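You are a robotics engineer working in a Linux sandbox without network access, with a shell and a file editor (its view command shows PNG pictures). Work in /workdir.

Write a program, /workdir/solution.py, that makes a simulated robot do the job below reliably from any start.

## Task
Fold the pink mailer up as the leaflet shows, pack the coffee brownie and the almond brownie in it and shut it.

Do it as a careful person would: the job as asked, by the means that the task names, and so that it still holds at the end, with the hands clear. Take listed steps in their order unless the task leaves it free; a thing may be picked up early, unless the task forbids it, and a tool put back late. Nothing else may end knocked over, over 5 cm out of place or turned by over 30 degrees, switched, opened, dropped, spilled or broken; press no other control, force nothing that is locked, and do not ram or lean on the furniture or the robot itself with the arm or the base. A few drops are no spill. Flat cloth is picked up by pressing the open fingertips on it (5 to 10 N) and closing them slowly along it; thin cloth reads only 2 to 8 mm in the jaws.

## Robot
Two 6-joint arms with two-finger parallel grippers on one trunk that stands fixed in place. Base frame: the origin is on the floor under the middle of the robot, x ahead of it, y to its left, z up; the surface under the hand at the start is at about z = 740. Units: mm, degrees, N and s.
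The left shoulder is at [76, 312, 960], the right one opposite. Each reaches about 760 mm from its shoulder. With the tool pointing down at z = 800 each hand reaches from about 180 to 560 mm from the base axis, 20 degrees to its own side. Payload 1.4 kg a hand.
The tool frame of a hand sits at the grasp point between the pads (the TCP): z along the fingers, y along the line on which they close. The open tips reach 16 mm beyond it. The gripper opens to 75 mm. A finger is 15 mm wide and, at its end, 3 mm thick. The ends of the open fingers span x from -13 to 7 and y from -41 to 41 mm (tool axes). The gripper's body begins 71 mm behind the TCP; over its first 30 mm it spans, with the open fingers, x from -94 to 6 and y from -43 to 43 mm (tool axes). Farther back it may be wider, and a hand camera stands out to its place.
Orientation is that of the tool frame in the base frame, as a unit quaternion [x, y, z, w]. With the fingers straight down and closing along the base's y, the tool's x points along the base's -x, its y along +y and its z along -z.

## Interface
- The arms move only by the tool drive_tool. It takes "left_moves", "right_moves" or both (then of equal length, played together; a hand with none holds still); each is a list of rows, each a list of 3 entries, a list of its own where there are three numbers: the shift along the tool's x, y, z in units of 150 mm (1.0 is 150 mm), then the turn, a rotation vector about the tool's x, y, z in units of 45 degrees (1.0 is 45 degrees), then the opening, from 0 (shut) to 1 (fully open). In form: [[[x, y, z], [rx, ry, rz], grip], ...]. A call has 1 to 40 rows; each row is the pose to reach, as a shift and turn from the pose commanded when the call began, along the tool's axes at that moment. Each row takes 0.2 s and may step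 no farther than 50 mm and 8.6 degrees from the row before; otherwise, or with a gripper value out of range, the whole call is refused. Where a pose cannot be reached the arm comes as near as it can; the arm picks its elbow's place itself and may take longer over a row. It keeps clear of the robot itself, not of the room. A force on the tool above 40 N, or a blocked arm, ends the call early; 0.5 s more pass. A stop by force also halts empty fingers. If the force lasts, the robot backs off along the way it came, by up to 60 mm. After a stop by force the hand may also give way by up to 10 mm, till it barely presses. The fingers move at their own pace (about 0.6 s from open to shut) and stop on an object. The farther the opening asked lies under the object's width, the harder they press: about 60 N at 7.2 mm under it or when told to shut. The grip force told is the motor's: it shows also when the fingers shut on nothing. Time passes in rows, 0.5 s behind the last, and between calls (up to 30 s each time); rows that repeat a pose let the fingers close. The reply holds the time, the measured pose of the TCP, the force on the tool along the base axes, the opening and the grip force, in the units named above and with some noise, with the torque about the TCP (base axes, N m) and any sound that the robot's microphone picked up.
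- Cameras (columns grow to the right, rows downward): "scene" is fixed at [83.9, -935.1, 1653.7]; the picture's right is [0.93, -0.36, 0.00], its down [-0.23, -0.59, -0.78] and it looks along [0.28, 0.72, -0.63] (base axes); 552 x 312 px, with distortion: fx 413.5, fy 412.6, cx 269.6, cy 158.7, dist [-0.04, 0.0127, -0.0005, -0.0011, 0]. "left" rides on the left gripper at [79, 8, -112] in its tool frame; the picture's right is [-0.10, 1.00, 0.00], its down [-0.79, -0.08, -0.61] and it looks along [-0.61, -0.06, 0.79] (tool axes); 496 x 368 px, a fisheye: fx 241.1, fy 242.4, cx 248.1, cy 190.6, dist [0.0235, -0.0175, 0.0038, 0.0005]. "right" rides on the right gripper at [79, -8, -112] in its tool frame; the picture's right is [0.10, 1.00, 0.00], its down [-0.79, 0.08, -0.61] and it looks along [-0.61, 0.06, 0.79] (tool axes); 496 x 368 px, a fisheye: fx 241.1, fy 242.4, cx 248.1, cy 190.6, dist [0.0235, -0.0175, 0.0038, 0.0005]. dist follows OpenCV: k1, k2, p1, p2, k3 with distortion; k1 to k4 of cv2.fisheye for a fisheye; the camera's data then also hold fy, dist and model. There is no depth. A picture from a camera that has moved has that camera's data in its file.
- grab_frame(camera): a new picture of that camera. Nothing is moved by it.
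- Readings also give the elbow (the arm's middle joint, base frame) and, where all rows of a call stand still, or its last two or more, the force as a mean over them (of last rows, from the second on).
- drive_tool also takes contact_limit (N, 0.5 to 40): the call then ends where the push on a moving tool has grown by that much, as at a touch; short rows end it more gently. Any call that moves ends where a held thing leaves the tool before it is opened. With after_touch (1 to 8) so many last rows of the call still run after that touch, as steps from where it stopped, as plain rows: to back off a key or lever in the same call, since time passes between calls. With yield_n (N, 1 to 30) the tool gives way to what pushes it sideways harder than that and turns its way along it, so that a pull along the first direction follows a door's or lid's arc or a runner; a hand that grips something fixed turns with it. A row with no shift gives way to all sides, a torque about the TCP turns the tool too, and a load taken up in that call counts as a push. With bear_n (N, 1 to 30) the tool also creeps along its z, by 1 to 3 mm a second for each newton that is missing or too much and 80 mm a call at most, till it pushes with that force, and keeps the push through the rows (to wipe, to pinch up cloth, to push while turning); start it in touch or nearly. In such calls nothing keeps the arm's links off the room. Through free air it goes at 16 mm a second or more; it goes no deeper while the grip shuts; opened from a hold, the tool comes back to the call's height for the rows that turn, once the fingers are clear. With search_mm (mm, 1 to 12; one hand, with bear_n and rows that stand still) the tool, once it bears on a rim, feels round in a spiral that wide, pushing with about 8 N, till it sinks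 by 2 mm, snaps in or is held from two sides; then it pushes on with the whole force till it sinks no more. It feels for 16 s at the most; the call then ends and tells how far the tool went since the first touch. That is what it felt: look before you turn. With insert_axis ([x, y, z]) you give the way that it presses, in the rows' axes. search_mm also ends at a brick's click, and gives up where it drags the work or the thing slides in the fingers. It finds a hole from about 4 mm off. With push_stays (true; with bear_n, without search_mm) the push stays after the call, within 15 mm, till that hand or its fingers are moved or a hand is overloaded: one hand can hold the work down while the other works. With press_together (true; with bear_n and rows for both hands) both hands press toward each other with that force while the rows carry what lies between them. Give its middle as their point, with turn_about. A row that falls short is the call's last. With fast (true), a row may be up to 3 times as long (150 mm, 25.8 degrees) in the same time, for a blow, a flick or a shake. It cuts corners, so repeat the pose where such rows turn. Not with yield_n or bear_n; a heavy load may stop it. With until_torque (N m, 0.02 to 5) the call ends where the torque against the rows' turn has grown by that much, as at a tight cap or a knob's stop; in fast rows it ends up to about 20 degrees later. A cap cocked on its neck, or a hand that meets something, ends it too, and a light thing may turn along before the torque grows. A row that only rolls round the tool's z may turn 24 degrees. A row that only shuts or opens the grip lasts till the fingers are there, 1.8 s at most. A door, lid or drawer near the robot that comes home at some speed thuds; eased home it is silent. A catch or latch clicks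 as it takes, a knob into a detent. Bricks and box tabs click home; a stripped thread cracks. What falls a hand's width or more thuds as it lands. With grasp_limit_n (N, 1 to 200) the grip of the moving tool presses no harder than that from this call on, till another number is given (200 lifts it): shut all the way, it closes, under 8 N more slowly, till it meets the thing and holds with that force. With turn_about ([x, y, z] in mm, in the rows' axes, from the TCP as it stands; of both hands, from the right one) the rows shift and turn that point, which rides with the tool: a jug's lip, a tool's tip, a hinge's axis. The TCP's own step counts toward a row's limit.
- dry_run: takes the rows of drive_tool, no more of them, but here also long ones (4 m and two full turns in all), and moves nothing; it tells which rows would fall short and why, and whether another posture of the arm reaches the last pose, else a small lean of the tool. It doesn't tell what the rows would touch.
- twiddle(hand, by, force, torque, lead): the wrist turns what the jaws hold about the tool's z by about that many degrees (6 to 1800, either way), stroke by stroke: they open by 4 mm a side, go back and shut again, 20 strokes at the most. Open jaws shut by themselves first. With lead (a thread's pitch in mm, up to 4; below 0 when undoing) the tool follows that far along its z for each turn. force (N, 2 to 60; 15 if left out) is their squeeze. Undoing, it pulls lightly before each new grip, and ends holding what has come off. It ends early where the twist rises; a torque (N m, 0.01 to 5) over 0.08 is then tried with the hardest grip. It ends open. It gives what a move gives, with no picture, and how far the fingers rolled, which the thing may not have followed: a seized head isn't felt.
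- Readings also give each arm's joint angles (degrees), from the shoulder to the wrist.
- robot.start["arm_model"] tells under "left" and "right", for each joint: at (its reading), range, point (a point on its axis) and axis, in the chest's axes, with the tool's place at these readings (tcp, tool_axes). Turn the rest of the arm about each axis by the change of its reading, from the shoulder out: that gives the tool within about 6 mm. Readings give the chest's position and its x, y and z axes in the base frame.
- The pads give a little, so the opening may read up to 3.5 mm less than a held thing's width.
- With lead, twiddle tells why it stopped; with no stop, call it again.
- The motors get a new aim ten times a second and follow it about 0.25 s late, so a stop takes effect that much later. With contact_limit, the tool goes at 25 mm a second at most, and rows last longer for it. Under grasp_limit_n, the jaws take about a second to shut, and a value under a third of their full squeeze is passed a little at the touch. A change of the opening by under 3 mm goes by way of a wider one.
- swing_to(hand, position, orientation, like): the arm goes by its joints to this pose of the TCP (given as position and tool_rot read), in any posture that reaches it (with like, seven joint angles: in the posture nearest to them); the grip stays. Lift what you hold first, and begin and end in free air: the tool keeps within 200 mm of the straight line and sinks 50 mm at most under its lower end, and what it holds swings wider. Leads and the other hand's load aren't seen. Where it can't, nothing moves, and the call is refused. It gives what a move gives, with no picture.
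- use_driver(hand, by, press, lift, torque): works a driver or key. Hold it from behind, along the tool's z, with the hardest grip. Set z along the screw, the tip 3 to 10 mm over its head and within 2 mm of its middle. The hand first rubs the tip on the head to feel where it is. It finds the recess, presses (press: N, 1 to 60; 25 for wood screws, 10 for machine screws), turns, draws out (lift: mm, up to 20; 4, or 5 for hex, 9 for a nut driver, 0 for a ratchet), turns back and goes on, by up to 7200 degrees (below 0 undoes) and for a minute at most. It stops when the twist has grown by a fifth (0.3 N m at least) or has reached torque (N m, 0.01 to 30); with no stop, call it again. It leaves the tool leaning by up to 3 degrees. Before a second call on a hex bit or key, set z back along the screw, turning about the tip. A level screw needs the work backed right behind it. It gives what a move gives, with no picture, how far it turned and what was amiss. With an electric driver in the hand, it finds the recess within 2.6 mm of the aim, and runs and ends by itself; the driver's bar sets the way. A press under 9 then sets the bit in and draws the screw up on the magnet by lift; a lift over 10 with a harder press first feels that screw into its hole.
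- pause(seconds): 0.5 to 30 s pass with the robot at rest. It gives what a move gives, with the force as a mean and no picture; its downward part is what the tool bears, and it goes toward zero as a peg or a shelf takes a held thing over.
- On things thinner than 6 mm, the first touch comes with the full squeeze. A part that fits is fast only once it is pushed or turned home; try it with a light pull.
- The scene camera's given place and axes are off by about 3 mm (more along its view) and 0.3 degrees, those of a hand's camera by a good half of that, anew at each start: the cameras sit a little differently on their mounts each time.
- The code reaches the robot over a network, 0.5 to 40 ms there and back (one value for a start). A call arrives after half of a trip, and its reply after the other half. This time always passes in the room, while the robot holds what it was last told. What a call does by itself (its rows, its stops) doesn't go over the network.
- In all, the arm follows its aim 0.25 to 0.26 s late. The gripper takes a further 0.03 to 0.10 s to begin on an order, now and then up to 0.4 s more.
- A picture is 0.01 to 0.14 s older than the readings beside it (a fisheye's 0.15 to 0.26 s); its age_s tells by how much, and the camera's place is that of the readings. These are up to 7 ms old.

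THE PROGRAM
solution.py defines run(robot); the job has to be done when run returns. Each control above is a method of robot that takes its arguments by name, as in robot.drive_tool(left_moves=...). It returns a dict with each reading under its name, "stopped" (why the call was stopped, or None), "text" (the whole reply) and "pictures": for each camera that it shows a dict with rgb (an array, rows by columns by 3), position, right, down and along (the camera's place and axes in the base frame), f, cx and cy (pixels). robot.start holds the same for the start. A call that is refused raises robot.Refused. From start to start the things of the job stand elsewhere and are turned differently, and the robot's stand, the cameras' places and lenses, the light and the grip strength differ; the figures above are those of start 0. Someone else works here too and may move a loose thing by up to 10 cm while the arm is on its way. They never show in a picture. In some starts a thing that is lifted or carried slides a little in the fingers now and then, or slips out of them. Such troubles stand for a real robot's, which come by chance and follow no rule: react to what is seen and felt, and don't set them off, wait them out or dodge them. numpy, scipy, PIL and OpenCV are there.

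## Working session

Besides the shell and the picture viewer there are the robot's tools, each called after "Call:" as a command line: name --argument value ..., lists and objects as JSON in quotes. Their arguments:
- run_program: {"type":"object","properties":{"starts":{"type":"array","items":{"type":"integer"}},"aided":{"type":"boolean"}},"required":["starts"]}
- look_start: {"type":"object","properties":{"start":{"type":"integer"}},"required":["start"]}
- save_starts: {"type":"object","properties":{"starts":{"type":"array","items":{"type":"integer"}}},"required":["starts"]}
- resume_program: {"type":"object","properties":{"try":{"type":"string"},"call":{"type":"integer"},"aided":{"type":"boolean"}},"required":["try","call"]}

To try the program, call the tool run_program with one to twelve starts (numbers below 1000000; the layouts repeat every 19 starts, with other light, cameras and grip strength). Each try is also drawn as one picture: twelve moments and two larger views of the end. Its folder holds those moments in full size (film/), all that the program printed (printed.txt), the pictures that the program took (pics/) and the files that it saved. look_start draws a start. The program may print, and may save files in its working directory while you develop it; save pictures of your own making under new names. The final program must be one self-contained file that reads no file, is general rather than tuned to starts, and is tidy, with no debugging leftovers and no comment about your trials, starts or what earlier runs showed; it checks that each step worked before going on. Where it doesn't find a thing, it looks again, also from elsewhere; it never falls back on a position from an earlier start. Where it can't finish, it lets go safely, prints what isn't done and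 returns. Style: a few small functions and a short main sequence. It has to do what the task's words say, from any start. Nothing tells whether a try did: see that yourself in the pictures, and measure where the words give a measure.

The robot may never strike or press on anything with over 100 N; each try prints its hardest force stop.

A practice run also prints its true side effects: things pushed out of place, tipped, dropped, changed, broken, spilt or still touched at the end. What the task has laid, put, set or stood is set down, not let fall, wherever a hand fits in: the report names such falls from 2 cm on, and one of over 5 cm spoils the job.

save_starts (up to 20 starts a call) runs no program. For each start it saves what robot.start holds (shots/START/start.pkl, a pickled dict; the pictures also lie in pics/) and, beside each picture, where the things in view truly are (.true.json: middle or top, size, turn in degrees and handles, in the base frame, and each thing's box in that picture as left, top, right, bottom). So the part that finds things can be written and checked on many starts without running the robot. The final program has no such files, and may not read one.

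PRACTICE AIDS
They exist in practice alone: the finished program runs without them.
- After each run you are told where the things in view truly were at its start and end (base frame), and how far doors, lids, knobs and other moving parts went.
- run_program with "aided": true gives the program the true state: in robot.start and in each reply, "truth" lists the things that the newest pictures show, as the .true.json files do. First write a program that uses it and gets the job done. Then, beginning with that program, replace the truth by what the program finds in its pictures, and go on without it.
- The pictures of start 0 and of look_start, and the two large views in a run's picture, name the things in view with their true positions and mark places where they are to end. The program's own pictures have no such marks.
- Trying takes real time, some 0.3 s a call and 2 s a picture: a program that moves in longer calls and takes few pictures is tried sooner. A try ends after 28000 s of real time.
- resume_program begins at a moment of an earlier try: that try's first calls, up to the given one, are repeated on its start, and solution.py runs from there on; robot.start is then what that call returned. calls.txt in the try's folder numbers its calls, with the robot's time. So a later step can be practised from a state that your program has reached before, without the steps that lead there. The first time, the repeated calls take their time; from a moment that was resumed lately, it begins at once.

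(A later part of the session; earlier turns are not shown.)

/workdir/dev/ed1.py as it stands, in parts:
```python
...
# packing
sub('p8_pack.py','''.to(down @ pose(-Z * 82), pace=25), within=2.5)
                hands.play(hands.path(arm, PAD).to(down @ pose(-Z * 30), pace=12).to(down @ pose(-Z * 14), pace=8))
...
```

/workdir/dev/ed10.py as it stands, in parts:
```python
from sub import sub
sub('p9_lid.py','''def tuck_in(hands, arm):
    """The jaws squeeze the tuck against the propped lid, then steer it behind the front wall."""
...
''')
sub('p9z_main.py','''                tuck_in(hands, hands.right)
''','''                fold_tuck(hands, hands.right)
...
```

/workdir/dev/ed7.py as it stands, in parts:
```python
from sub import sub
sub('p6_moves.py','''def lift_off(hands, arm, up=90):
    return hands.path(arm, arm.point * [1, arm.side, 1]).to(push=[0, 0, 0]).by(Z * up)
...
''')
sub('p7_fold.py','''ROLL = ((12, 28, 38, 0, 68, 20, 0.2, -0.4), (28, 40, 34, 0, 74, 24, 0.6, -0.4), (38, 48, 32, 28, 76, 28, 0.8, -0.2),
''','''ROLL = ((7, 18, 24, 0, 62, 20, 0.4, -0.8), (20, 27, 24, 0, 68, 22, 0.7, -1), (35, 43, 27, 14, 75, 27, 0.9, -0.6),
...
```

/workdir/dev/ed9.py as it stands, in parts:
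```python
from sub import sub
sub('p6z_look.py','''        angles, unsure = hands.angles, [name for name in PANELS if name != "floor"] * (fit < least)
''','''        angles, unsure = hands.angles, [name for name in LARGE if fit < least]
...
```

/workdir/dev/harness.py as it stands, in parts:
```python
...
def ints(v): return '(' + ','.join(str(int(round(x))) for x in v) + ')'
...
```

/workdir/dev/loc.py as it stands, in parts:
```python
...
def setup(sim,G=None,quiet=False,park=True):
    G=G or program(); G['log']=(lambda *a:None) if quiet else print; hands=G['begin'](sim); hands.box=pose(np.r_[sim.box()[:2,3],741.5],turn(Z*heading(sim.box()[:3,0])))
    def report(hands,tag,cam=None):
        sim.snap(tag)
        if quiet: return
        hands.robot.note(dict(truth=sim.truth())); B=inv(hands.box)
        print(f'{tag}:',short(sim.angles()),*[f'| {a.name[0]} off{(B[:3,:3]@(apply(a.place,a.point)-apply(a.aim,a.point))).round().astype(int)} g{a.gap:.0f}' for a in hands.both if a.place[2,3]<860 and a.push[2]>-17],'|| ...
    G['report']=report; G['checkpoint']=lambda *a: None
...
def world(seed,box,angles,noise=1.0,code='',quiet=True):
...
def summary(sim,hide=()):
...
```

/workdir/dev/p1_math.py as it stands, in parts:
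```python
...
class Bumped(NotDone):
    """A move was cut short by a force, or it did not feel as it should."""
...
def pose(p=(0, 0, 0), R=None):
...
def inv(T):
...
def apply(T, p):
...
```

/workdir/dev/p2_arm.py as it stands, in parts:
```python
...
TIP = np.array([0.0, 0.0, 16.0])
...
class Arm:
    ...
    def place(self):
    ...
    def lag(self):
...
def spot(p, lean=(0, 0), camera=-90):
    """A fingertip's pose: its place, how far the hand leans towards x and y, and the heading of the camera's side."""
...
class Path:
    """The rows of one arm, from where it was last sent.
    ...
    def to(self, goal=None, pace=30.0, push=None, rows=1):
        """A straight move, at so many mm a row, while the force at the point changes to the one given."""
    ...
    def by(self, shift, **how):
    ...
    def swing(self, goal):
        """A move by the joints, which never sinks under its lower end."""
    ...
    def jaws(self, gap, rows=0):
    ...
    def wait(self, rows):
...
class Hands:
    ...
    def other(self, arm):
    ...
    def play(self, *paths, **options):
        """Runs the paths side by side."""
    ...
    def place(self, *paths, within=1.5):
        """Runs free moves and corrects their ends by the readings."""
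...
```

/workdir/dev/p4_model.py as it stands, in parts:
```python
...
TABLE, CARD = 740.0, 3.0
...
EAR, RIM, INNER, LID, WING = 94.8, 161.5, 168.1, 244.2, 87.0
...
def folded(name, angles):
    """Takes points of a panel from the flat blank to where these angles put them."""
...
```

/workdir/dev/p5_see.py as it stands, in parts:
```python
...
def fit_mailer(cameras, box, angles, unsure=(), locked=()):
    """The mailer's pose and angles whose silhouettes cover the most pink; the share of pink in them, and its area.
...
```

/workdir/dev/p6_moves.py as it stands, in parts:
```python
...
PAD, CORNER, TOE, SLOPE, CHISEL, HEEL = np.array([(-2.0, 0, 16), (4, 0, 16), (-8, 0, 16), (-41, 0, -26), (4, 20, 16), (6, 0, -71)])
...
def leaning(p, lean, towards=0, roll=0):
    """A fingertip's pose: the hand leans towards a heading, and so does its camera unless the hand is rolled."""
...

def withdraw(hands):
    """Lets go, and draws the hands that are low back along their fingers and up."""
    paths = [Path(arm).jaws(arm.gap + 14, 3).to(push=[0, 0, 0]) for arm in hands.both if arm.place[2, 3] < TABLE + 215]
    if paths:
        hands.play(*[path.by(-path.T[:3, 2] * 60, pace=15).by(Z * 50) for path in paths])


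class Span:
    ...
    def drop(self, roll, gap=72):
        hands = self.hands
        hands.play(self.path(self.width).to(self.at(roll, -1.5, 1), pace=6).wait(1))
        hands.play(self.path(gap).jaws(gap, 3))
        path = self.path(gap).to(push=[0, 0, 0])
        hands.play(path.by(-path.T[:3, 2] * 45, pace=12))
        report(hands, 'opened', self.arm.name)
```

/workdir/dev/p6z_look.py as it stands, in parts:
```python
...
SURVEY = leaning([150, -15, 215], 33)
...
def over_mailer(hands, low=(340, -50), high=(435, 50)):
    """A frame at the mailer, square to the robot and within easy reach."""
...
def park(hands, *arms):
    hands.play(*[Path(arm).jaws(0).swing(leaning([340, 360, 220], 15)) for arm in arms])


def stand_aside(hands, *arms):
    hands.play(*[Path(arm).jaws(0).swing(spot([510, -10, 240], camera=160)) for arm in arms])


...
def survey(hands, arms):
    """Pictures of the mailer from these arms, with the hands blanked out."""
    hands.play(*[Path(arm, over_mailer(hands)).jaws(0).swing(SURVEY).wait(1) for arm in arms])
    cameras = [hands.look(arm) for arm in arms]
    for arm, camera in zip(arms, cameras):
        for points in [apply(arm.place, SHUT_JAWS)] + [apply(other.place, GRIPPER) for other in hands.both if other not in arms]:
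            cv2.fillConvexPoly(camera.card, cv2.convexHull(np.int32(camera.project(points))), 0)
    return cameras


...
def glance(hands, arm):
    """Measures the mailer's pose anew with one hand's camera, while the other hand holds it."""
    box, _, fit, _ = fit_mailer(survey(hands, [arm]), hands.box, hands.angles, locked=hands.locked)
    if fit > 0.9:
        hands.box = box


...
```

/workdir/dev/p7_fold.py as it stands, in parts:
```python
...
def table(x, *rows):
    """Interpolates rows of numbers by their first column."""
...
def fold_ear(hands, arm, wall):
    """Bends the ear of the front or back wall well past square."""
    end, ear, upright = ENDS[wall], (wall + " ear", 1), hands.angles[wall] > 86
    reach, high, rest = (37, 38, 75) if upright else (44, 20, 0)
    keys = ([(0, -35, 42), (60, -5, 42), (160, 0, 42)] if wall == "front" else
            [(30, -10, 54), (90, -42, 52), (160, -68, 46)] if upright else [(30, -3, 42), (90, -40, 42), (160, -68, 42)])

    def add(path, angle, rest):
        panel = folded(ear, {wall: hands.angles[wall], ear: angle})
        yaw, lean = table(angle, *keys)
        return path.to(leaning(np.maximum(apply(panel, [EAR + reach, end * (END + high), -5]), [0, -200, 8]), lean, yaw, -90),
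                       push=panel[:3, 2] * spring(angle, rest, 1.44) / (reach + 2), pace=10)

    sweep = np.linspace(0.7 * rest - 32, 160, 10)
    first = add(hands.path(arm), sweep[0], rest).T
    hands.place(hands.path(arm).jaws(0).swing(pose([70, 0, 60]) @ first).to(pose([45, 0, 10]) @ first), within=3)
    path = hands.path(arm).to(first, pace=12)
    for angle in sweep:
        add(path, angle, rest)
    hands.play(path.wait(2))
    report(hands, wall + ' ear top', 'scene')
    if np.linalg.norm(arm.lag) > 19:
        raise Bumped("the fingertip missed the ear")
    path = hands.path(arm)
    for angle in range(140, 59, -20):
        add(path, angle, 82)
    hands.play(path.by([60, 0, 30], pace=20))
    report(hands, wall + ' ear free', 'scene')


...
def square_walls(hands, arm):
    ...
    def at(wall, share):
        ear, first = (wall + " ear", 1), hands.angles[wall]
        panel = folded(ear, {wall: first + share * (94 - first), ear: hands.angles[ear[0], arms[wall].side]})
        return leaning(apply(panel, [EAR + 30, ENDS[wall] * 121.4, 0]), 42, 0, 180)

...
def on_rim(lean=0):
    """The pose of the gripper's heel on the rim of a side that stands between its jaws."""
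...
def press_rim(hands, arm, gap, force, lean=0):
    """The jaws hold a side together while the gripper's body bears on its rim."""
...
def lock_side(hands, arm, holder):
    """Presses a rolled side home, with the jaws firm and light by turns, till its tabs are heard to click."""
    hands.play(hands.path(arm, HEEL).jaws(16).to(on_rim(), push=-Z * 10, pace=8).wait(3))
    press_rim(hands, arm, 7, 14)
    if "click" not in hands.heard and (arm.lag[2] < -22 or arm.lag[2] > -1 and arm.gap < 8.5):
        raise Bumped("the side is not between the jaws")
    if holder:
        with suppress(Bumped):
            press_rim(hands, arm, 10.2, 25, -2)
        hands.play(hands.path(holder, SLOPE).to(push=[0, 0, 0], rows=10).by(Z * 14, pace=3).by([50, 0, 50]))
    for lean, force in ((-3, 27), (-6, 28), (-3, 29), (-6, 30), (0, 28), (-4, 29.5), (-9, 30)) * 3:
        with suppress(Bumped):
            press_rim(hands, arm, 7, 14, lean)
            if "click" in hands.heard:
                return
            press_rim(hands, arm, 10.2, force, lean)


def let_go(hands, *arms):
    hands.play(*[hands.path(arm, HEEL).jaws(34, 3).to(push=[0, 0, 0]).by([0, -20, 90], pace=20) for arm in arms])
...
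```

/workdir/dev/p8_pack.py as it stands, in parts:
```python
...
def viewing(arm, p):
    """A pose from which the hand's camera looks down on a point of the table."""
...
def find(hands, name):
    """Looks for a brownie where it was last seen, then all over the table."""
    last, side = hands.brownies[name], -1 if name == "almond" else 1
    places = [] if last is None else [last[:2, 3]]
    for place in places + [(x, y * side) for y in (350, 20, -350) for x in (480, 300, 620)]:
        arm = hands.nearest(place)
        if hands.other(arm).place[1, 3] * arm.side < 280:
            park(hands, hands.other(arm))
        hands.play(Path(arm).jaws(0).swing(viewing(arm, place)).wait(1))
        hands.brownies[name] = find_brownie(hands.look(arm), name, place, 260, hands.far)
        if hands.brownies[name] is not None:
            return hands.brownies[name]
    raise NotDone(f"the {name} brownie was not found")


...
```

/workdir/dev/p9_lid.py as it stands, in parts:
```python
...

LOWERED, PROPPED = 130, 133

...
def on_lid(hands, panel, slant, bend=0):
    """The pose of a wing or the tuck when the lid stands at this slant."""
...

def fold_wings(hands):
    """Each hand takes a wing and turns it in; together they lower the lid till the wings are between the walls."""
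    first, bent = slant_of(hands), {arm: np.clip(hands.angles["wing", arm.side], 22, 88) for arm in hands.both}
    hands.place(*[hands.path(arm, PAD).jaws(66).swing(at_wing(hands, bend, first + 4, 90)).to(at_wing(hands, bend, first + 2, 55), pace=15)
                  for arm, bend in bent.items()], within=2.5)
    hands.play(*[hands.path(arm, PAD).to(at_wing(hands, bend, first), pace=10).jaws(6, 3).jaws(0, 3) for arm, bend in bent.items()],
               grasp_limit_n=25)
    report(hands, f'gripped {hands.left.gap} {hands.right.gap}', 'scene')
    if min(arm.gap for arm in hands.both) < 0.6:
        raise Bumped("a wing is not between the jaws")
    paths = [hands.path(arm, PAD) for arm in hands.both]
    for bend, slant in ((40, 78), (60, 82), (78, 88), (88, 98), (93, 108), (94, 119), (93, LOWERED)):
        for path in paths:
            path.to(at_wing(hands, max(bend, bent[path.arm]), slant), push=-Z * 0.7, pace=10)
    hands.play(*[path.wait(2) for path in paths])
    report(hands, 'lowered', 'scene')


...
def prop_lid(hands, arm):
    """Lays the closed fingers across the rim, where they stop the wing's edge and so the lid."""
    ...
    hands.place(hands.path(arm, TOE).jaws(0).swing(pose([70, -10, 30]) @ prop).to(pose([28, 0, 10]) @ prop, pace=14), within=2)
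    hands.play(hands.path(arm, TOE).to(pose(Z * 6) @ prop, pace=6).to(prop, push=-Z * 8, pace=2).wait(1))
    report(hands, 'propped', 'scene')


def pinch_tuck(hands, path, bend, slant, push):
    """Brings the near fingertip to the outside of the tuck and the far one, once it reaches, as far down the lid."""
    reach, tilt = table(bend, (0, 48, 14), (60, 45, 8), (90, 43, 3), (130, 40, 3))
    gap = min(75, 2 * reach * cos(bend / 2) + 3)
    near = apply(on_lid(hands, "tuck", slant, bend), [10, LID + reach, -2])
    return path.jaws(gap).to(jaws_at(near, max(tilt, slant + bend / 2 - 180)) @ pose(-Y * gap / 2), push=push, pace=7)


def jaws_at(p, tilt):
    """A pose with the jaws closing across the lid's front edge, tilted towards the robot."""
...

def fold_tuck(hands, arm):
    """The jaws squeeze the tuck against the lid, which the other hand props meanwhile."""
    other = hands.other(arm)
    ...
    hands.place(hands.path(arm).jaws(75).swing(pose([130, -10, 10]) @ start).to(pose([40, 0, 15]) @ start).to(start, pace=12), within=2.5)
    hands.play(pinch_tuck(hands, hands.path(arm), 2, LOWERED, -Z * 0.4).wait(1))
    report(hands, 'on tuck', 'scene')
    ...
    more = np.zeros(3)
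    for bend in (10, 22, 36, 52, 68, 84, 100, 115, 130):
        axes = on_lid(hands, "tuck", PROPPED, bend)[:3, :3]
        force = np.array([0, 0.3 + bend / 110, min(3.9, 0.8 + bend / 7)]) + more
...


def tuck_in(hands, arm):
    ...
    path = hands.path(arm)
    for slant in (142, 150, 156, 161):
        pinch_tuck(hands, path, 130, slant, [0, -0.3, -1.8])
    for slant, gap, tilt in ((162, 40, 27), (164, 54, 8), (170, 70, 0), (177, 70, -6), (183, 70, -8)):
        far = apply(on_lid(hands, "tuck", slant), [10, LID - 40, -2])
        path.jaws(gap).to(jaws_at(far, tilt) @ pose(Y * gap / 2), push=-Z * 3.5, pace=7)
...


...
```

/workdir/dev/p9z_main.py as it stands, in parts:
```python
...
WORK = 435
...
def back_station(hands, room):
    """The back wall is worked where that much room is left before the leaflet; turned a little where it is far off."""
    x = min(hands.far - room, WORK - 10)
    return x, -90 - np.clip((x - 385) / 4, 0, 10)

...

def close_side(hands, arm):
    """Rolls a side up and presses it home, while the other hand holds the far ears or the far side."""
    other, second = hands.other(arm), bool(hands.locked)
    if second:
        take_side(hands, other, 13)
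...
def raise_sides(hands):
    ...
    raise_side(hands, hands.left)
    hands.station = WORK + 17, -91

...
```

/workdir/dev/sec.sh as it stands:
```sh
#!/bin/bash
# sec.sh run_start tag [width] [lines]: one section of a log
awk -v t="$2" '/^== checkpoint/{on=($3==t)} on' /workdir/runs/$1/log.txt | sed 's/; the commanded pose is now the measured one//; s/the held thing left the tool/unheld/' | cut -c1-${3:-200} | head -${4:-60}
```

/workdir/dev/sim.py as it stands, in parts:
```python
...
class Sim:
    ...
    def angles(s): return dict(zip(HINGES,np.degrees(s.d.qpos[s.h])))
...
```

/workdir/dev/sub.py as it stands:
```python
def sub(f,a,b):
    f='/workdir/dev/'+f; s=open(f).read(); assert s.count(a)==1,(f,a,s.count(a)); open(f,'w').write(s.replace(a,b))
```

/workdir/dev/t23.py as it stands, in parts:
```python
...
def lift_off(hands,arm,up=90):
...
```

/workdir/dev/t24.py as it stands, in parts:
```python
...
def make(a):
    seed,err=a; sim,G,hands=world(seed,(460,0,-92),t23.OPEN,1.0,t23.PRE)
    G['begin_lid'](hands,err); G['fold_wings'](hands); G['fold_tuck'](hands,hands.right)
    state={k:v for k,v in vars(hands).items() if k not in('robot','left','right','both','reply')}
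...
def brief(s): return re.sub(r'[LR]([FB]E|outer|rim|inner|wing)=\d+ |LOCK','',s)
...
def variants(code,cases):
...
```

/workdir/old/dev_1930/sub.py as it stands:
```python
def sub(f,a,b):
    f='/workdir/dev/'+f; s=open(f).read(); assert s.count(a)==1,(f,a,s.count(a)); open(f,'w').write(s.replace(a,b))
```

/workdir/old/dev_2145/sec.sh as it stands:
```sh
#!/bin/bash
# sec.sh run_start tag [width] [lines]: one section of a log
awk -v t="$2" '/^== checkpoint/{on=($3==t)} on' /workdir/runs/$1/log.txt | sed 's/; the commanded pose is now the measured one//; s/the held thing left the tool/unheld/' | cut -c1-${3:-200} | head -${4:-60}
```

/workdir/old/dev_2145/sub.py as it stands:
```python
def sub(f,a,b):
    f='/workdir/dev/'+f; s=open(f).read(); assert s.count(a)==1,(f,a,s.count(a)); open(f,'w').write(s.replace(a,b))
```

```bash
cd /workdir/dev; cat > t25.py <<'E'
from t24 import *
NEW='''
def state(tag):
    A=sim.angles(); B=sim.box(); tip=apply(folded('tuck',A),[0,301,0]); sim.note=getattr(sim,'note','')+f"{tag}:s{A['back']+A['lid']:.0f},b{A['tuck']:.0f},z{tip[2]:.0f} "
def tuck_in(hands, arm):
    path = hands.path(arm)
    for slant in SL:
        pinch_tuck(hands, path, 130, slant, [0, -0.3, -np.interp(slant,(150,165),(1.8,PUSH))])
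    hands.play(path.wait(2)); state('in'); sim.note+='lag%s '%ints(arm.lag@path.frame[:3,:3]); path=hands.path(arm)
    for slant, gap, tilt in KEYS:
        far = apply(on_lid(hands, "tuck", slant), [10, LID - 40, -2])
        path.jaws(gap).to(jaws_at(far, tilt) @ pose(Y * gap / 2), push=-Z * max(3.5,PUSH), pace=7)
        if gap in (50,54): hands.play(path); state('let'); path=hands.path(arm)
    hands.play(path.to(push=-Z * 7).wait(2))
    hands.play(lift_off(hands, arm, 60))
'''
V0='SL=(142,150,156,161); PUSH=1.8; KEYS=((162, 40, 27), (164, 54, 8), (170, 70, 0), (177, 70, -6), (183, 70, -8))'
V1='SL=(142,150,156,161,166); PUSH=4; KEYS=((167, 38, 24), (168, 50, 4), (172, 68, -3), (177, 70, -6), (183, 70, -8))'
if __name__=='__main__':
    cases=[(0,[0,0,0]),(1,[0,0,0]),(2,[0,0,0]),(3,[0,0,0]),(1,[0,0,4]),(2,[0,0,-3]),(0,[0,-6,0]),(2,[0,6,0])]
    for v in (V0,V1): print(v); variants(NEW+v,cases)
E
time python3 t25.py
```

```text
SL=(142,150,156,161); PUSH=1.8; KEYS=((162, 40, 27), (164, 54, 8), (170, 70, 0), (177, 70, -6), (183, 70, -8))
0 [0, 0, 0] in:s165,b108,z38 lag(-4,3,1) let:s165,b93,z38 F=86 B=86 lid=93 tuck=86 | moved -2,4,-0   t11  | r_finger>lid:8 r_finger>tuck:5 r_finger>front:3
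1 [0, 0, 0] in:s159,b94,z52 lag(0,0,-8) let:s160,b93,z50 F=86 B=86 lid=92 tuck=86 | moved -2,5,-1   t11  | r_finger>lid:9 r_finger>tuck:11
2 [0, 0, 0] in:s158,b137,z55 lag(-1,-2,-6) let:s165,b94,z38 F=86 B=86 lid=92 tuck=86 | moved -3,5,-0   t11  | r_finger>lid:26 r_finger>tuck:6
3 [0, 0, 0] in:s170,b65,z37 lag(-5,8,7) let:s169,b53,z47 F=86 B=90 lid=86 tuck=35 | moved -3,9,-1   t11  | r_finger>lid:9 r_finger>tuck:5
1 [0, 0, 4] in:s165,b70,z46 lag(-2,8,5) let:s166,b55,z54 F=86 B=90 lid=86 tuck=40 | moved -2,9,0   t11  | r_finger>lid:7 r_finger>tuck:12
2 [0, 0, -3] in:s160,b136,z53 lag(-1,-2,-8) let:s168,b92,z32 F=86 B=86 lid=93 tuck=86 | moved -4,5,-0   t11  | r_finger>lid:23 r_finger>tuck:6
0 [0, -6, 0] in:s164,b108,z40 lag(-4,0,-1) let:s165,b97,z38 F=86 B=86 lid=91 tuck=87 | moved -2,1,-0   t11  | r_finger>lid:16 r_finger>tuck:5 r_finger>front:2
2 [0, 6, 0] in:s159,b137,z55 lag(-1,0,-6) let:s165,b92,z37 F=86 B=86 lid=93 tuck=86 | moved -4,10,0   t11  | r_finger>lid:17 r_finger>tuck:5
SL=(142,150,156,161,166); PUSH=4; KEYS=((167, 38, 24), (168, 50, 4), (172, 68, -3), (177, 70, -6), (183, 70, -8))
0 [0, 0, 0] in:s167,b101,z34 lag(-4,4,-5) let:s171,b91,z26 F=86 B=86 lid=92 tuck=86 | moved -2,1,-1   t11  | r_finger>lid:18 r_finger>tuck:8 r_finger>front:7
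1 [0, 0, 0] in:s166,b93,z37 lag(-1,3,-3) let:s169,b92,z31 F=86 B=86 lid=93 tuck=86 | moved -2,3,-1   t11  | r_finger>lid:14 r_finger>tuck:11 r_finger>front:6
2 [0, 0, 0] in:s169,b135,z39 lag(-1,2,-1) let:s173,b90,z22 F=86 B=86 lid=93 tuck=86 | moved -2,3,-0   t11  | r_finger>lid:31 r_finger>tuck:9 r_finger>front:8
3 [0, 0, 0] in:s175,b64,z24 lag(-7,11,10) let:s175,b50,z35 F=86 B=90 lid=86 tuck=36 | moved -2,8,-0   t11  | r_finger>lid:9 r_finger>tuck:6
1 [0, 0, 4] in:s171,b70,z32 lag(-3,11,9) let:s170,b55,z44 F=86 B=90 lid=86 tuck=40 | moved -1,9,-0   t11  | r_finger>lid:8 r_finger>tuck:10
2 [0, 0, -3] in:s169,b134,z39 lag(-1,1,-4) let:s176,b88,z15 F=86 B=86 lid=92 tuck=86 | moved -2,4,-0   t11  | r_finger>lid:17 r_finger>tuck:7 r_finger>front:13
0 [0, -6, 0] in:s166,b107,z35 lag(-5,1,-6) let:s168,b96,z31 F=86 B=88 lid=91 tuck=88 | moved -1,-1,-0   t11  | r_finger>lid:8 r_finger>tuck:6 r_finger>front:8
2 [0, 6, 0] in:s169,b135,z38 lag(-2,4,0) let:s171,b90,z25 F=86 B=86 lid=93 tuck=86 | moved -3,7,-0   t11  | r_finger>lid:18 r_finger>tuck:7 r_finger>front:7
real	1m41.052s
user	3m3.415s
sys	0m0.305s
```

```bash
cd /workdir/dev; cat > ed11.py <<'E'
from sub import sub
sub('p9_lid.py','''    return path.jaws(gap).to(jaws_at(near, max(tilt, slant + bend / 2 - 180)) @ pose(-Y * gap / 2), push=push, pace=7)''',
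'''    return path.jaws(gap).to(jaws_at(near, max(tilt, slant + min(bend / 2, 65) - 180)) @ pose(-Y * gap / 2), push=push, pace=7)''')
sub('p9_lid.py','''    for bend in (10, 22, 36, 52, 68, 84, 100, 115, 130):
''','''    for bend in (10, 22, 36, 52, 68, 84, 100, 115, 130, 142, SQUEEZED):
''')
sub('p9_lid.py','''LOWERED, PROPPED = 130, 133''','''LOWERED, PROPPED, SQUEEZED = 130, 133, 152''')
sub('p9_lid.py','''    for slant in (142, 150, 156, 161):
        pinch_tuck(hands, path, 130, slant, [0, -0.3, -1.8])
    for slant, gap, tilt in ((162, 40, 27), (164, 54, 8), (170, 70, 0), (177, 70, -6), (183, 70, -8)):
''','''    for slant in (142, 150, 157, 164):
        pinch_tuck(hands, path, SQUEEZED, slant, [0, -0.3, -1.8])
    for slant, gap, tilt in ((164, 36, 30), (165, 52, 8), (170, 70, 0), (177, 70, -6), (183, 70, -8)):
''')
E
python3 ed11.py; cat > t26.py <<'E'
from t24 import *
import t23
WATCH='''
def report(hands,tag,cam=None):
    A=sim.angles(); tip=apply(folded('tuck',A),[0,301,0])
    if tag.startswith(('tuck folded','unpropped')): sim.note=getattr(sim,'note','')+f"{tag[:4]}:s{A['back']+A['lid']:.0f},b{A['tuck']:.0f} "
'''
def full(a):
    seed,err,code=a; sim,G,hands=world(seed,(460,0,-92),t23.OPEN,1.0,t23.PRE+code); exec(WATCH,G)
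    try: G['begin_lid'](hands,err); G['fold_wings'](hands); G['fold_tuck'](hands,hands.right); G['tuck_in'](hands,hands.right)
    except G['NotDone'] as e: sim.note='NOTDONE '+str(e)
    return f'{seed} {err} '+sim.note+brief(summary(sim))
def fulls(cases,code=''):
    with mp.Pool(2) as p:
        for l in p.imap(full,[(s,e,code) for s,e in cases]): print(l[:230],flush=True)
if __name__=='__main__': fulls([(0,[0,0,0]),(1,[0,0,5]),(2,[0,0,-5]),(3,[0,5,2]),(4,[0,-5,4]),(5,[0,0,8]),(6,[4,5,-3]),(7,[-4,-5,-3])])
E
time python3 t26.py
```

```text
0 [0, 0, 0] tuck:s132,b138 unpr:s132,b137 F=86 B=86 lid=91 tuck=87 | moved -5,18,7   t66 told21 | r_finger>Rwing:16 l_finger>Lwing:16 r_finger>tuck:10 l_finger>Lrim:13 r_finger>lid:13
1 [0, 0, 5] tuck:s132,b125 unpr:s134,b123 F=86 B=86 lid=92 tuck=86 | moved -5,20,8   t66 told20 | r_finger>Rwing:17 l_finger>Lwing:16 r_finger>tuck:10 l_finger>Lrim:10 r_finger>lid:16 r_finger>front:2
2 [0, 0, -5] tuck:s127,b155 unpr:s127,b155 F=86 B=87 lid=91 tuck=87 | moved 0,1,2   t68 limit-7 told21 | r_finger>Rwing:14 l_finger>Lwing:15 r_finger>tuck:7 l_finger>Lrim:9 r_finger>lid:23
3 [0, 5, 2] tuck:s134,b118 unpr:s139,b108 F=86 B=89 lid=90 tuck=89 | moved -8,24,8   t66 told22 | r_finger>Rwing:18 l_finger>Lwing:17 r_finger>tuck:12 l_finger>Lrim:10 r_finger>lid:13 r_finger>front:3
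4 [0, -5, 4] tuck:s137,b89 unpr:s145,b67 F=86 B=90 lid=87 tuck=28 | moved -15,29,16   t66 told22 | l_finger>Lwing:17 r_finger>Rwing:17 r_finger>tuck:9 l_finger>Lrim:13 r_finger>lid:8
5 [0, 0, 8] tuck:s131,b-15 unpr:s131,b-14 F=86 B=90 lid=75 tuck=-24 | moved -1,11,1   t66 told21 | l_finger>Lwing:21 r_finger>Rwing:20 l_finger>Lrim:5 r_finger>lid:8 r_finger>tuck:5 r_body>tuck:5
6 [4, 5, -3] tuck:s128,b153 unpr:s128,b152 F=86 B=88 lid=91 tuck=88 | moved -1,6,3   t66 told21 | r_finger>Rwing:15 l_finger>Lwing:15 r_finger>tuck:6 l_finger>Lrim:8 r_finger>lid:15
7 [-4, -5, -3] tuck:s132,b150 unpr:s132,b149 F=86 B=89 lid=90 tuck=89 | moved -6,1,2   t66 limit1 told21 | r_finger>Rwing:14 l_finger>Lwing:15 r_finger>tuck:7 l_finger>Lrim:15 r_finger>lid:23 r_finger>front:4
real	4m4.331s
user	7m51.232s
sys	0m0.211s
```

```bash
cd /workdir/dev; cat > ed12.py <<'E'
from sub import sub
sub('p9_lid.py','''table(bend, (0, 48, 14), (60, 45, 8), (90, 43, 3), (130, 40, 3))''','''table(bend, (0, 48, 14), (60, 46, 8), (90, 46, 3), (130, 44, 3))''')
sub('p9_lid.py','''.to(prop, push=-Z * 8, pace=2)''','''.to(prop, push=-Z * 12, pace=2)''')
sub('p9_lid.py','''pinch_tuck(hands, hands.path(arm), 2, LOWERED, -Z * 0.4)''','''pinch_tuck(hands, hands.path(arm), 5, LOWERED, -Z * 0.6)''')
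sub('p9_lid.py','''    for bend in (10, 22, 36,''','''    for bend in (12, 22, 36,''')
sub('p9_lid.py','''[10, LID - 40, -2]''','''[10, LID - 43, -2]''')
sub('p9_lid.py','''((164, 36, 30), (165, 52, 8), (170, 70, 0), (177, 70, -6), (183, 70, -8))''','''((164, 38, 28), (165, 54, 6), (170, 72, -1), (177, 72, -6), (183, 72, -8))''')
E
python3 ed12.py; time python3 t26.py
```

```text
0 [0, 0, 0] tuck:s128,b147 unpr:s128,b146 F=86 B=86 lid=91 tuck=87 | moved -4,8,4   t66 told21 | r_finger>Rwing:16 l_finger>Lwing:16 r_finger>tuck:7 l_finger>Lrim:15 r_finger>lid:20
1 [0, 0, 5] tuck:s126,b142 unpr:s126,b141 F=86 B=87 lid=91 tuck=87 | moved -3,11,5   t66 told20 | r_finger>Rwing:17 l_finger>Lwing:16 r_finger>tuck:7 l_finger>Lrim:8 r_finger>lid:15
2 [0, 0, -5] tuck:s126,b156 unpr:s126,b156 F=86 B=87 lid=91 tuck=87 | moved -0,-2,1   t68 limit-7 told21 | r_finger>Rwing:14 l_finger>Lwing:15 r_finger>tuck:6 l_finger>Lrim:10 r_finger>lid:22
3 [0, 5, 2] tuck:s130,b137 unpr:s131,b135 F=86 B=86 lid=91 tuck=87 | moved -8,27,8   t66 told21 | r_finger>Rwing:18 l_finger>Lwing:17 r_finger>tuck:9 l_finger>Lrim:23 r_finger>lid:17 r_finger>front:2
4 [0, -5, 4] tuck:s133,b125 unpr:s134,b122 F=86 B=88 lid=91 tuck=88 | moved -10,16,8   t66 told21 | l_finger>Lwing:17 r_finger>Rwing:17 r_finger>tuck:10 l_finger>Lrim:13 r_finger>lid:16 r_finger>front:2
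5 [0, 0, 8] tuck:s131,b-13 unpr:s131,b-13 F=86 B=89 lid=74 tuck=-25 | moved -2,10,1   t66 told22 | l_finger>Lwing:21 r_finger>Rwing:20 l_finger>Lrim:7 r_finger>lid:8 r_finger>tuck:6 r_body>tuck:7
6 [4, 5, -3] tuck:s129,b153 unpr:s129,b153 F=86 B=86 lid=91 tuck=87 | moved -0,3,2   t66 told21 | r_finger>Rwing:15 l_finger>Lwing:15 r_finger>tuck:6 l_finger>Lrim:9 r_finger>lid:13
7 [-4, -5, -3] tuck:s133,b152 unpr:s133,b151 F=86 B=88 lid=91 tuck=88 | moved -4,-3,1   t66 limit1 told20 | r_finger>Rwing:14 l_finger>Lwing:15 r_finger>tuck:8 l_finger>Lrim:11 r_finger>lid:11
real	3m19.413s
user	6m20.643s
sys	0m0.201s
```

```bash
cd /workdir/dev; cat > ed13.py <<'E'
from sub import sub
sub('p9_lid.py','''table(bend, (0, 48, 14), (60, 46, 8)''','''table(bend, (0, 44, 14), (60, 46, 8)''')
E
python3 ed13.py; cat > t27.py <<'E'
from t26 import *
fulls([(5,[0,0,8]),(8,[0,0,0]),(9,[0,6,-4]),(10,[0,-6,5]),(11,[3,0,3]),(12,[0,0,-7])])
E
(time python3 t27.py) > /tmp/t27.out 2>&1 &
for s in 11 13; do echo == $s; grep -nE "STOP|FAILED|SUPERV" ../runs/052_start$s/log.txt | cut -c1-220; done; ./sec.sh 052_start11 raise_sides 230 50
```

```text
== 11
55:  #193 STOPPED stopped in row 5 (left hand): the held thing left the tool; the commanded pose is now the measured one @ drop:2<loosen_side:3<bend:5
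59:  #208 STOPPED stopped in row 21 (left hand): the held thing left the tool; the commanded pose is now the measured one @ lift:6<loosen_side:2<bend:5
93:  #315 STOPPED stopped in row 10 (right hand): the held thing left the tool; the commanded pose is now the measured one @ roll_side:24<close_side:12<raise_side:6
94:  #316 STOPPED stopped in row 5 (right hand): the held thing left the tool; the commanded pose is now the measured one @ roll_side:24<close_side:12<raise_side:6
96:  #318 STOPPED stopped in row 5 (right hand): the force on the tool passed its limit at 40 N (the readings are from after the @ lock_side:2<close_side:16<raise_side:6
98:   SUPERVISED
100:   SUPERVISED
104:  #338 STOPPED stopped in row 4 (right hand): the force on the tool passed its limit at 42 N (the readings are from after the @ slide:15<bring:15<raise_side:4
106:   SUPERVISED
113:  #356 STOPPED stopped in row 6 (left hand): the arm was blocked (hand on something outside); the commanded pose is now the m @ slide:15<bring:15<raise_side:4
132:FAILED TypeError("can't multiply sequence by non-int of type 'numpy.bool'") @ locate:872<bring:945<raise_side:1553<raise_sides:1568<steps:1732
== 13
48:   SUPERVISED
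49:  #169 STOPPED stopped in row 9 (right hand): the held thing left the tool; the commanded pose is now the measured one @ slide:5<bring:15<bend:3
148:  #535 STOPPED stopped in row 2 (right hand): the force on the tool passed its limit at 40 N (the readings are from after the @ press_rim:3<lock_side:8<close_side:16
152:  #540 STOPPED stopped in row 11 (right hand): the arm was blocked; the commanded pose is now the measured one @ press_rim:3<lock_side:15<close_side:16
154:  #542 STOPPED stopped in row 11 (right hand): the arm was blocked; the commanded pose is now the measured one @ press_rim:3<lock_side:15<close_side:16
161:   SUPERVISED
167:  #575 STOPPED stopped in row 3 (left hand): the held thing left the tool; the commanded pose is now the measured one @ lock_side:2<close_side:16<raise_side:6
172:  #581 STOPPED stopped in row 11 (left hand): the arm was blocked; the commanded pose is now the measured one @ press_rim:3<lock_side:15<close_side:16
174:  #582 STOPPED stopped in row 5 (left hand): the held thing left the tool; the commanded pose is now the measured one @ press_rim:3<lock_side:12<close_side:16
== checkpoint raise_sides call 297 t=611.7
#303 landed: Rfe=91 Rbe=81 | l tip(-98,71,65) off(0,1,-1) F(0,-1,-5) g62 | r tip(96,-61,69) off(0,2,1) F(0,0,-6) g0
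#304 squared:  | l tip(-101,25,58) off(-4,-2,1) F(2,0,-13) g62 | r tip(96,-29,62) off(1,0,4) F(-3,3,-14) g0
#306 pressed:  | l tip(-100,-10,57) off(-3,-6,0) F(2,2,-22) g48 | r tip(165,-23,108) off(-1,6,1) F(1,-2,1) g0
#307 lid leant:  | r tip(49,82,155) off(-6,-6,-1) F(1,2,0) g0
#310 back ear top:  | r tip(57,53,46) off(-4,8,8) F(2,-1,2) g0
#311 back ear free:  | r tip(175,37,69) off(-1,5,1) F(1,-1,1) g0
#314 half rolled:  | r tip(91,30,68) off(-4,6,15) F(-2,0,-3) g50
  #315 STOPPED stopped in row 10 (right hand): unheld @ roll_side:24<close_side:12<raise_side:6
  #316 STOPPED stopped in row 5 (right hand): unheld @ roll_side:24<close_side:12<raise_side:6
#317 rolled:  | r tip(83,40,42) off(-6,15,16) F(-2,-2,-4) g20
  #318 STOPPED stopped in row 5 (right hand): the force on the tool passed its limit at 40 N (the readings are from after the @ lock_side:2<close_side:16<raise_side:6
#325 fit 0.76 0.7s true(313,-177,-1) err(-200.7,168.5,-123.6) F=83[126] B=83 Rfe=90[85] Rbe=90[85] Ro=90[-8] Rr=68[-2] Ri=112[4] Lfe=89 Lbe=78[85]
   SUPERVISED
#330 fit 0.39 0.4s true(252,-218,-3) err(-47.2,-13.6,15.9) F=83 B=83 Rfe=90 Rbe=90 Ro=90[96] Rr=68 Ri=112 Lfe=89 Lbe=78
   SUPERVISED
  #331 t=690.7 ['the right upper arm leant on something, up to 5 N'] @ slide:5<bring:15<raise_side:4
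#336 slid 1/44:  | l tip(-53,141,-9) off(-22,0,-11) F(6,4,1) g0 | r tip(65,-79,17) off(4,20,14) F(3,-1,-23) g36
#337 slid 5/44:  | l tip(-48,152,-4) off(-43,-13,-7) F(12,9,0) g0 | r tip(68,-77,16) off(0,4,13) F(6,0,-24) g36
  #338 STOPPED stopped in row 4 (right hand): the force on the tool passed its limit at 42 N (the readings are from after the @ slide:15<bring:15<raise_side:4
#344 fit 0.89 0.4s true(234,-311,3) err(23.0,27.8,-6.2) B=67[83] Rbe=86[90] Ri=66[112] Lfe=89 Lbe=79[15] Lo=35[0] Li=28[63]
   SUPERVISED
  #345 t=712.8 ['the left forearm leant on something, up to 4 N'] @ slide:5<bring:15<raise_side:4
  #349 t=716.3 ["left hand out of reach, approached as far as the arm can: row 1 (row 1: the arm would meet the robot's body; short by 13.0 mm and 1.0 degrees)"] @ slide:6<bring:15<raise_side:4
#352 slid 1/54:  | l tip(-23,177,-15) off(-1,32,-17) F(1,-2,-4) g0 | r tip(45,-96,23) off(-4,4,21) F(4,1,-30) g0
#353 slid 5/54:  | l tip(-20,178,-13) off(-23,8,-16) F(5,0,1) g0 | r tip(74,-84,25) off(12,-5,22) F(6,2,-31) g0
#354 slid 9/54:  | l tip(-14,186,-8) off(-43,-8,-11) F(10,4,1) g0 | r tip(113,-53,11) off(43,5,8) F(0,-1,-6) g0
#355 slid 13/54:  | l tip(-8,193,-6) off(-61,-25,-9) F(18,10,1) g0 | r tip(95,-37,5) off(16,0,2) F(0,-1,-4) g0
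  #356 STOPPED stopped in row 6 (left hand): the arm was blocked (hand on something outside); the commanded pose is now the m @ slide:15<bring:15<raise_side:4
#362 fit 0.99 0.5s true(342,-269,1) err(-1.7,0.5,-0.3) F=75[83] B=69 Lid=1[5] Rbe=86 Ri=66 Lfe=89 Lbe=79[84] Li=28
#368 slid 1/44:  | l tip(-35,149,0) off(-2,4,-1) F(2,1,-5) g0 | r tip(48,-102,2) off(1,-3,1) F(0,3,-5) g0
#369 slid 5/44:  | l tip(-16,181,0) off(-3,7,-3) F(2,1,-5) g0 | r tip(48,-72,2) off(0,2,-1) F(0,3,-4) g0
#370 slid 9/44:  | l tip(4,207,0) off(-2,6,-3) F(2,0,-5) g0 | r tip(46,-43,3) off(-2,9,0) F(0,1,-5) g0
#371 slid 13/44:  | l tip(24,233,0) off(0,6,-3) F(2,-1,-5) g0 | r tip(45,-27,2) off(-3,0,-1) F(0,1,-5) g0
#372 slid 17/44:  | l tip(41,257,0) off(-1,4,-3) F(2,-1,-4) g0 | r tip(44,-2,2) off(-4,1,-1) F(0,1,-5) g0
#373 slid 21/44:  | l tip(58,280,0) off(-2,3,-3) F(2,-1,-4) g0 | r tip(42,27,3) off(-5,5,0) F(1,0,-5) g0
#374 slid 25/44:  | l tip(77,307,0) off(-2,5,-3) F(2,-1,-4) g0 | r tip(49,47,3) off(2,-2,-2) F(0,0,-3) g0
#375 slid 29/44:  | l tip(97,329,3) off(-1,5,-1) F(2,-2,-5) g0 | r tip(48,60,2) off(1,-14,-1) F(0,3,-6) g0
#376 slid 33/44:  | l tip(115,348,5) off(0,1,2) F(2,-2,-6) g0 | r tip(46,93,2) off(0,-8,-1) F(0,4,-6) g0
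#377 slid 37/44:  | l tip(135,368,7) off(2,-2,4) F(2,-2,-6) g0 | r tip(46,128,2) off(0,-1,-1) F(0,4,-5) g0
#378 slid 41/44:  | l tip(148,383,8) off(2,-3,5) F(3,-2,-7) g0 | r tip(45,151,2) off(-1,2,-1) F(0,4,-5) g0
#379 slid 45/44:  | r tip(45,154,3) off(-1,4,0) F(0,3,-4) g0
#380 slid 49/44:  | l tip(150,383,9) off(4,-3,6) F(3,-2,-7) g0
#381 slid 53/44: 
#382 slid 57/44:  | l tip(154,383,10) off(8,-3,7) F(3,-2,-7) g0 | r tip(45,153,3) off(-1,4,0) F(1,1,-4) g0
#383 slid 61/44: 
#390 fit 0.99 0.6s true(365,-19,-13) err(-2.3,0.8,-0.2) F=75[83] B=69[66] Lid=1[6] Rfe=88 Rbe=86 Ro=50 Rr=40 Ri=66 Lbe=78[84]
FAILED TypeError("can't multiply sequence by non-int of type 'numpy.bool'") @ locate:872<bring:945<raise_side:1553<raise_sides:1568<steps:1732
wall 1262 sim 772.4
```

```bash
cd /workdir/dev; cat /tmp/t27.out; cat > ed14.py <<'E'
from sub import sub
sub('p6_moves.py','''def withdraw(hands):
    """Lets go, and draws the hands that are low back along their fingers and up."""
    paths = [Path(arm).jaws(arm.gap + 14, 3).to(push=[0, 0, 0]) for arm in hands.both if arm.place[2, 3] < TABLE + 215]
    if paths:
        hands.play(*[path.by(-path.T[:3, 2] * 60, pace=15).by(Z * 50) for path in paths])
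''','''def withdraw(hands, wider=14):
    """Lets go, and draws the hands that are low back along their fingers and up."""
    for arm in sorted(hands.both, key=lambda arm: arm.push[2], reverse=True):
        path = Path(arm).jaws(arm.gap + (wider if arm.gap > 5 else 14), 3).to(push=[0, 0, 0])
        if arm.place[2, 3] < TABLE + 215:
            with suppress(Bumped):
                hands.play(path.by(-path.T[:3, 2] * 60, pace=15).by(Z * 50))
''')
sub('p6_moves.py','''path.by(-path.T[:3, 2] * 45, pace=12))''','''path.by(-path.T[:3, 2] * 45, pace=12).by(Z * 40))''')
sub('p6z_look.py','''Path(arm).jaws(0).swing(leaning([340, 360, 220], 15))''','''Path(arm).swing(leaning([340, 360, 220], 15)).jaws(0, 2)''')
sub('p6z_look.py','''Path(arm).jaws(0).swing(spot([510, -10, 240], camera=160))''','''Path(arm).swing(spot([510, -10, 240], camera=160)).jaws(0, 2)''')
sub('p6z_look.py','''Path(arm, over_mailer(hands)).jaws(0).swing(SURVEY).wait(1)''','''Path(arm, over_mailer(hands)).swing(SURVEY).jaws(0, 3)''')
sub('p8_pack.py','''Path(arm).jaws(0).swing(viewing(arm, place)).wait(1)''','''Path(arm).swing(viewing(arm, place)).jaws(0, 3)''')
sub('p6z_look.py','''    """Measures the mailer's pose anew with one hand's camera, while the other hand holds it."""
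    box, _, fit, _ = fit_mailer(survey(hands, [arm]), hands.box, hands.angles, locked=hands.locked)
    if fit > 0.9:
        hands.box = box
''','''    """Measures the mailer's pose anew with one hand's camera, and by the side wall that is in the other hand's jaws."""
    box, _, fit, _ = fit_mailer(survey(hands, [arm]), hands.box, hands.angles, locked=hands.locked)
    box = box if fit > 0.9 else hands.box
    held = apply(inv(box) @ hands.other(arm).place, TIP)
    hands.box = box @ pose(X * (held[0] + 95.3 * arm.side))
''')
sub('p7_fold.py','''np.linalg.norm(arm.lag) > 19''','''np.linalg.norm(arm.lag) > 25''')
sub('p7_fold.py','''ear: hands.angles[ear[0], arms[wall].side]})''','''ear: np.clip(hands.angles[ear[0], arms[wall].side], 70, 98)})''')
sub('p7_fold.py','''    hands.play(hands.path(arm, HEEL).jaws(16).to(on_rim(), push=-Z * 10, pace=8).wait(3))
    press_rim(hands, arm, 7, 14)
''','''    with suppress(Bumped):
        hands.play(hands.path(arm, HEEL).jaws(16).to(on_rim(), push=-Z * 10, pace=8).wait(3))
    with suppress(Bumped):
        press_rim(hands, arm, 7, 14)
''')
sub('p7_fold.py','''            press_rim(hands, arm, 10.2, force, lean)

''','''            press_rim(hands, arm, 10.2, force, lean)
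    raise Bumped("the side's tabs did not click")

''')
sub('p9z_main.py','''            close_side(hands, arm)
        except Bumped:
            withdraw(hands)
''','''            close_side(hands, arm)
        except Bumped:
            withdraw(hands, 60)
''')
sub('p9z_main.py','''x = min(hands.far - room, WORK - 10)''','''x = min(hands.far - room, 400)''')
sub('p9z_main.py','''hands.station = WORK + 17, -91''','''hands.station = WORK + 23, -91''')
E
python3 ed14.py; ./sec.sh 052_start13 raise_sides 230 45 | tail -36
```

```text
5 [0, 0, 8] tuck:s132,b-15 unpr:s132,b-14 F=86 B=89 lid=76 tuck=-24 | moved -4,10,1   t66 told22 | l_finger>Lwing:21 r_finger>Rwing:20 r_finger>tuck:6 l_finger>Lrim:7 r_finger>lid:9 r_body>tuck:6
8 [0, 0, 0] tuck:s131,b151 unpr:s131,b150 F=86 B=87 lid=91 tuck=87 | moved -1,5,2   t69 limit-7 told20 | r_finger>Rwing:16 l_finger>Lwing:16 r_finger>tuck:6 l_finger>Lrim:8 r_finger>lid:10
9 [0, 6, -4] tuck:s128,b154 unpr:s128,b153 F=86 B=86 lid=91 tuck=87 | moved -1,5,1   t66 told22 | l_finger>Lwing:15 r_finger>Rwing:16 r_finger>tuck:6 l_finger>Lrim:9 r_finger>lid:14
#465 pressed:  | l tip(-101,-5,57) off(-5,-1,0) F(2,1,-21) g48 | r tip(165,-24,115) off(0,5,9) F(-2,1,-4) g0
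#466 lid leant:  | l tip(-99,-4,57) off(-3,0,0) F(1,0,-21) g49 | r tip(53,83,159) off(-2,-5,3) F(-3,5,-3) g0
#471 back ear top:  | r tip(58,53,54) off(-5,8,17) F(-3,5,-4) g0
#478 fit 0.99 0.7s true(438,-9,-90) err(-0.8,-0.3,-0.1) Rfe=86 Rbe=93 Ri=15 Lfe=78[85] Lbe=70[87] Li=15
#484 landed: Rbe=93 Lfe=78 Lbe=70 box=440,-5,-90,0 | l tip(-98,73,64) off(-2,0,-4) F(0,-1,-5) g62 | r tip(98,-48,67) off(1,1,1) F(-1,0,-7) g0
#485 squared:  | l tip(-104,28,58) off(-6,0,1) F(3,-1,-13) g62 | r tip(99,-31,60) off(3,-2,3) F(-4,4,-15) g0
#487 pressed:  | l tip(-104,-6,57) off(-6,-3,-1) F(3,1,-22) g49 | r tip(165,-29,110) off(-1,0,4) F(-1,1,-2) g0
#488 lid leant:  | r tip(54,89,162) off(-1,2,6) F(-1,2,-1) g0
#491 back ear top:  | r tip(59,54,54) off(-3,9,17) F(-3,5,-4) g0
#498 fit 0.99 0.6s true(439,-9,-91) err(-1.2,-0.0,-0.3) Rfe=84 Rbe=93 Ri=15 Lfe=77[85] Lbe=65[87] Li=15
#504 landed: Rfe=84 Lbe=65 box=441,-6,-91,0 | l tip(-99,75,62) off(-2,3,-4) F(0,-2,-4) g62 | r tip(99,-50,67) off(2,-2,1) F(-2,1,-8) g0
#505 squared:  | l tip(-101,28,58) off(-5,1,1) F(2,-1,-12) g62 | r tip(101,-33,60) off(4,-4,2) F(-4,4,-16) g0
#507 pressed:  | l tip(-102,-7,57) off(-6,-3,0) F(3,1,-22) g50 | r tip(167,-27,109) off(0,3,4) F(-1,0,-2) g0
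#508 lid leant:  | r tip(55,85,160) off(0,-2,4) F(-2,4,-2) g0
#513 back ear top:  | l tip(-101,-7,57) off(-5,-4,0) F(3,1,-22) g48 | r tip(59,53,52) off(-4,7,15) F(-2,5,-4) g0
#514 back ear free:  | r tip(178,35,71) off(2,2,3) F(-1,0,-1) g0
#521 half rolled:  | r tip(106,36,68) off(10,12,15) F(-8,3,-5) g50
#522 backed off:  | r tip(261,28,85) off(2,5,8) F(-1,0,-2) g1
#523 lid leant:  | r tip(60,92,162) off(5,5,6) F(-2,2,-2) g1
#531 half rolled:  | l tip(-100,-5,57) off(-4,-2,0) F(2,1,-21) g47 | r tip(95,30,70) off(-1,6,17) F(-4,1,-4) g50
#532 rolled:  | r tip(85,43,57) off(-5,19,31) F(-6,7,-14) g17
#534 rim 7 14 0:  | r tip(91,-28,85) off(-5,15,19) F(-2,1,-21) g9
  #535 STOPPED stopped in row 2 (right hand): the force on the tool passed its limit at 40 N (the readings are from after the @ press_rim:3<lock_side:8<close_side:16
#537 rim 7 14 -3:  | l tip(-147,-2,127) off(-1,4,3) F(1,-1,-1) g48 | r tip(90,-36,68) off(-6,6,1) F(3,-4,-10) g9
#538 rim 10.2 27 -3:  | r tip(91,-40,59) off(-5,2,-7) F(4,-7,-17) g10
#539 rim 7 14 -6:  | r tip(89,-35,67) off(-7,7,1) F(3,-5,-9) g10
  #540 STOPPED stopped in row 11 (right hand): the arm was blocked @ press_rim:3<lock_side:15<close_side:16
#541 rim 7 14 -3: 
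  #542 STOPPED stopped in row 11 (right hand): the arm was blocked @ press_rim:3<lock_side:15<close_side:16
  #542 t=1111.0 ['heard: click, click'] @ press_rim:3<lock_side:15<close_side:16
#543 rim 7 14 -6:  | r tip(87,-35,66) off(-9,6,-1) F(4,-6,-6) g10
#544 free:  | r tip(99,-65,138) off(3,-3,-17) F(2,-5,9) g34
#550 fit 0.98 0.3s true(438,-24,-92) err(-0.9,0.6,-0.4) Lid=-1[-4] Rfe=90 Rbe=90 Ro=90 Rr=80[90] Ri=100[90] Lfe=76[85] Lbe=70[87] Li=14[11]
#556 rim 8 13 0: Rfe=90 Rbe=90 Ro=90 Rr=80 Ri=100 Lfe=76 Lbe=70 box=440,-21,-92,0 | r tip(90,-38,67) off(-5,4,2) F(2,-3,-10) g10
#559 fit 0.99 0.2s true(453,-19,-97) err(8.1,-1.5,-0.6) F=84[88] B=84 Rfe=90 Rbe=90 Ro=90 Rr=80[90] Ri=100[90] Lfe=76[85] Lbe=70[87]
   SUPERVISED
```

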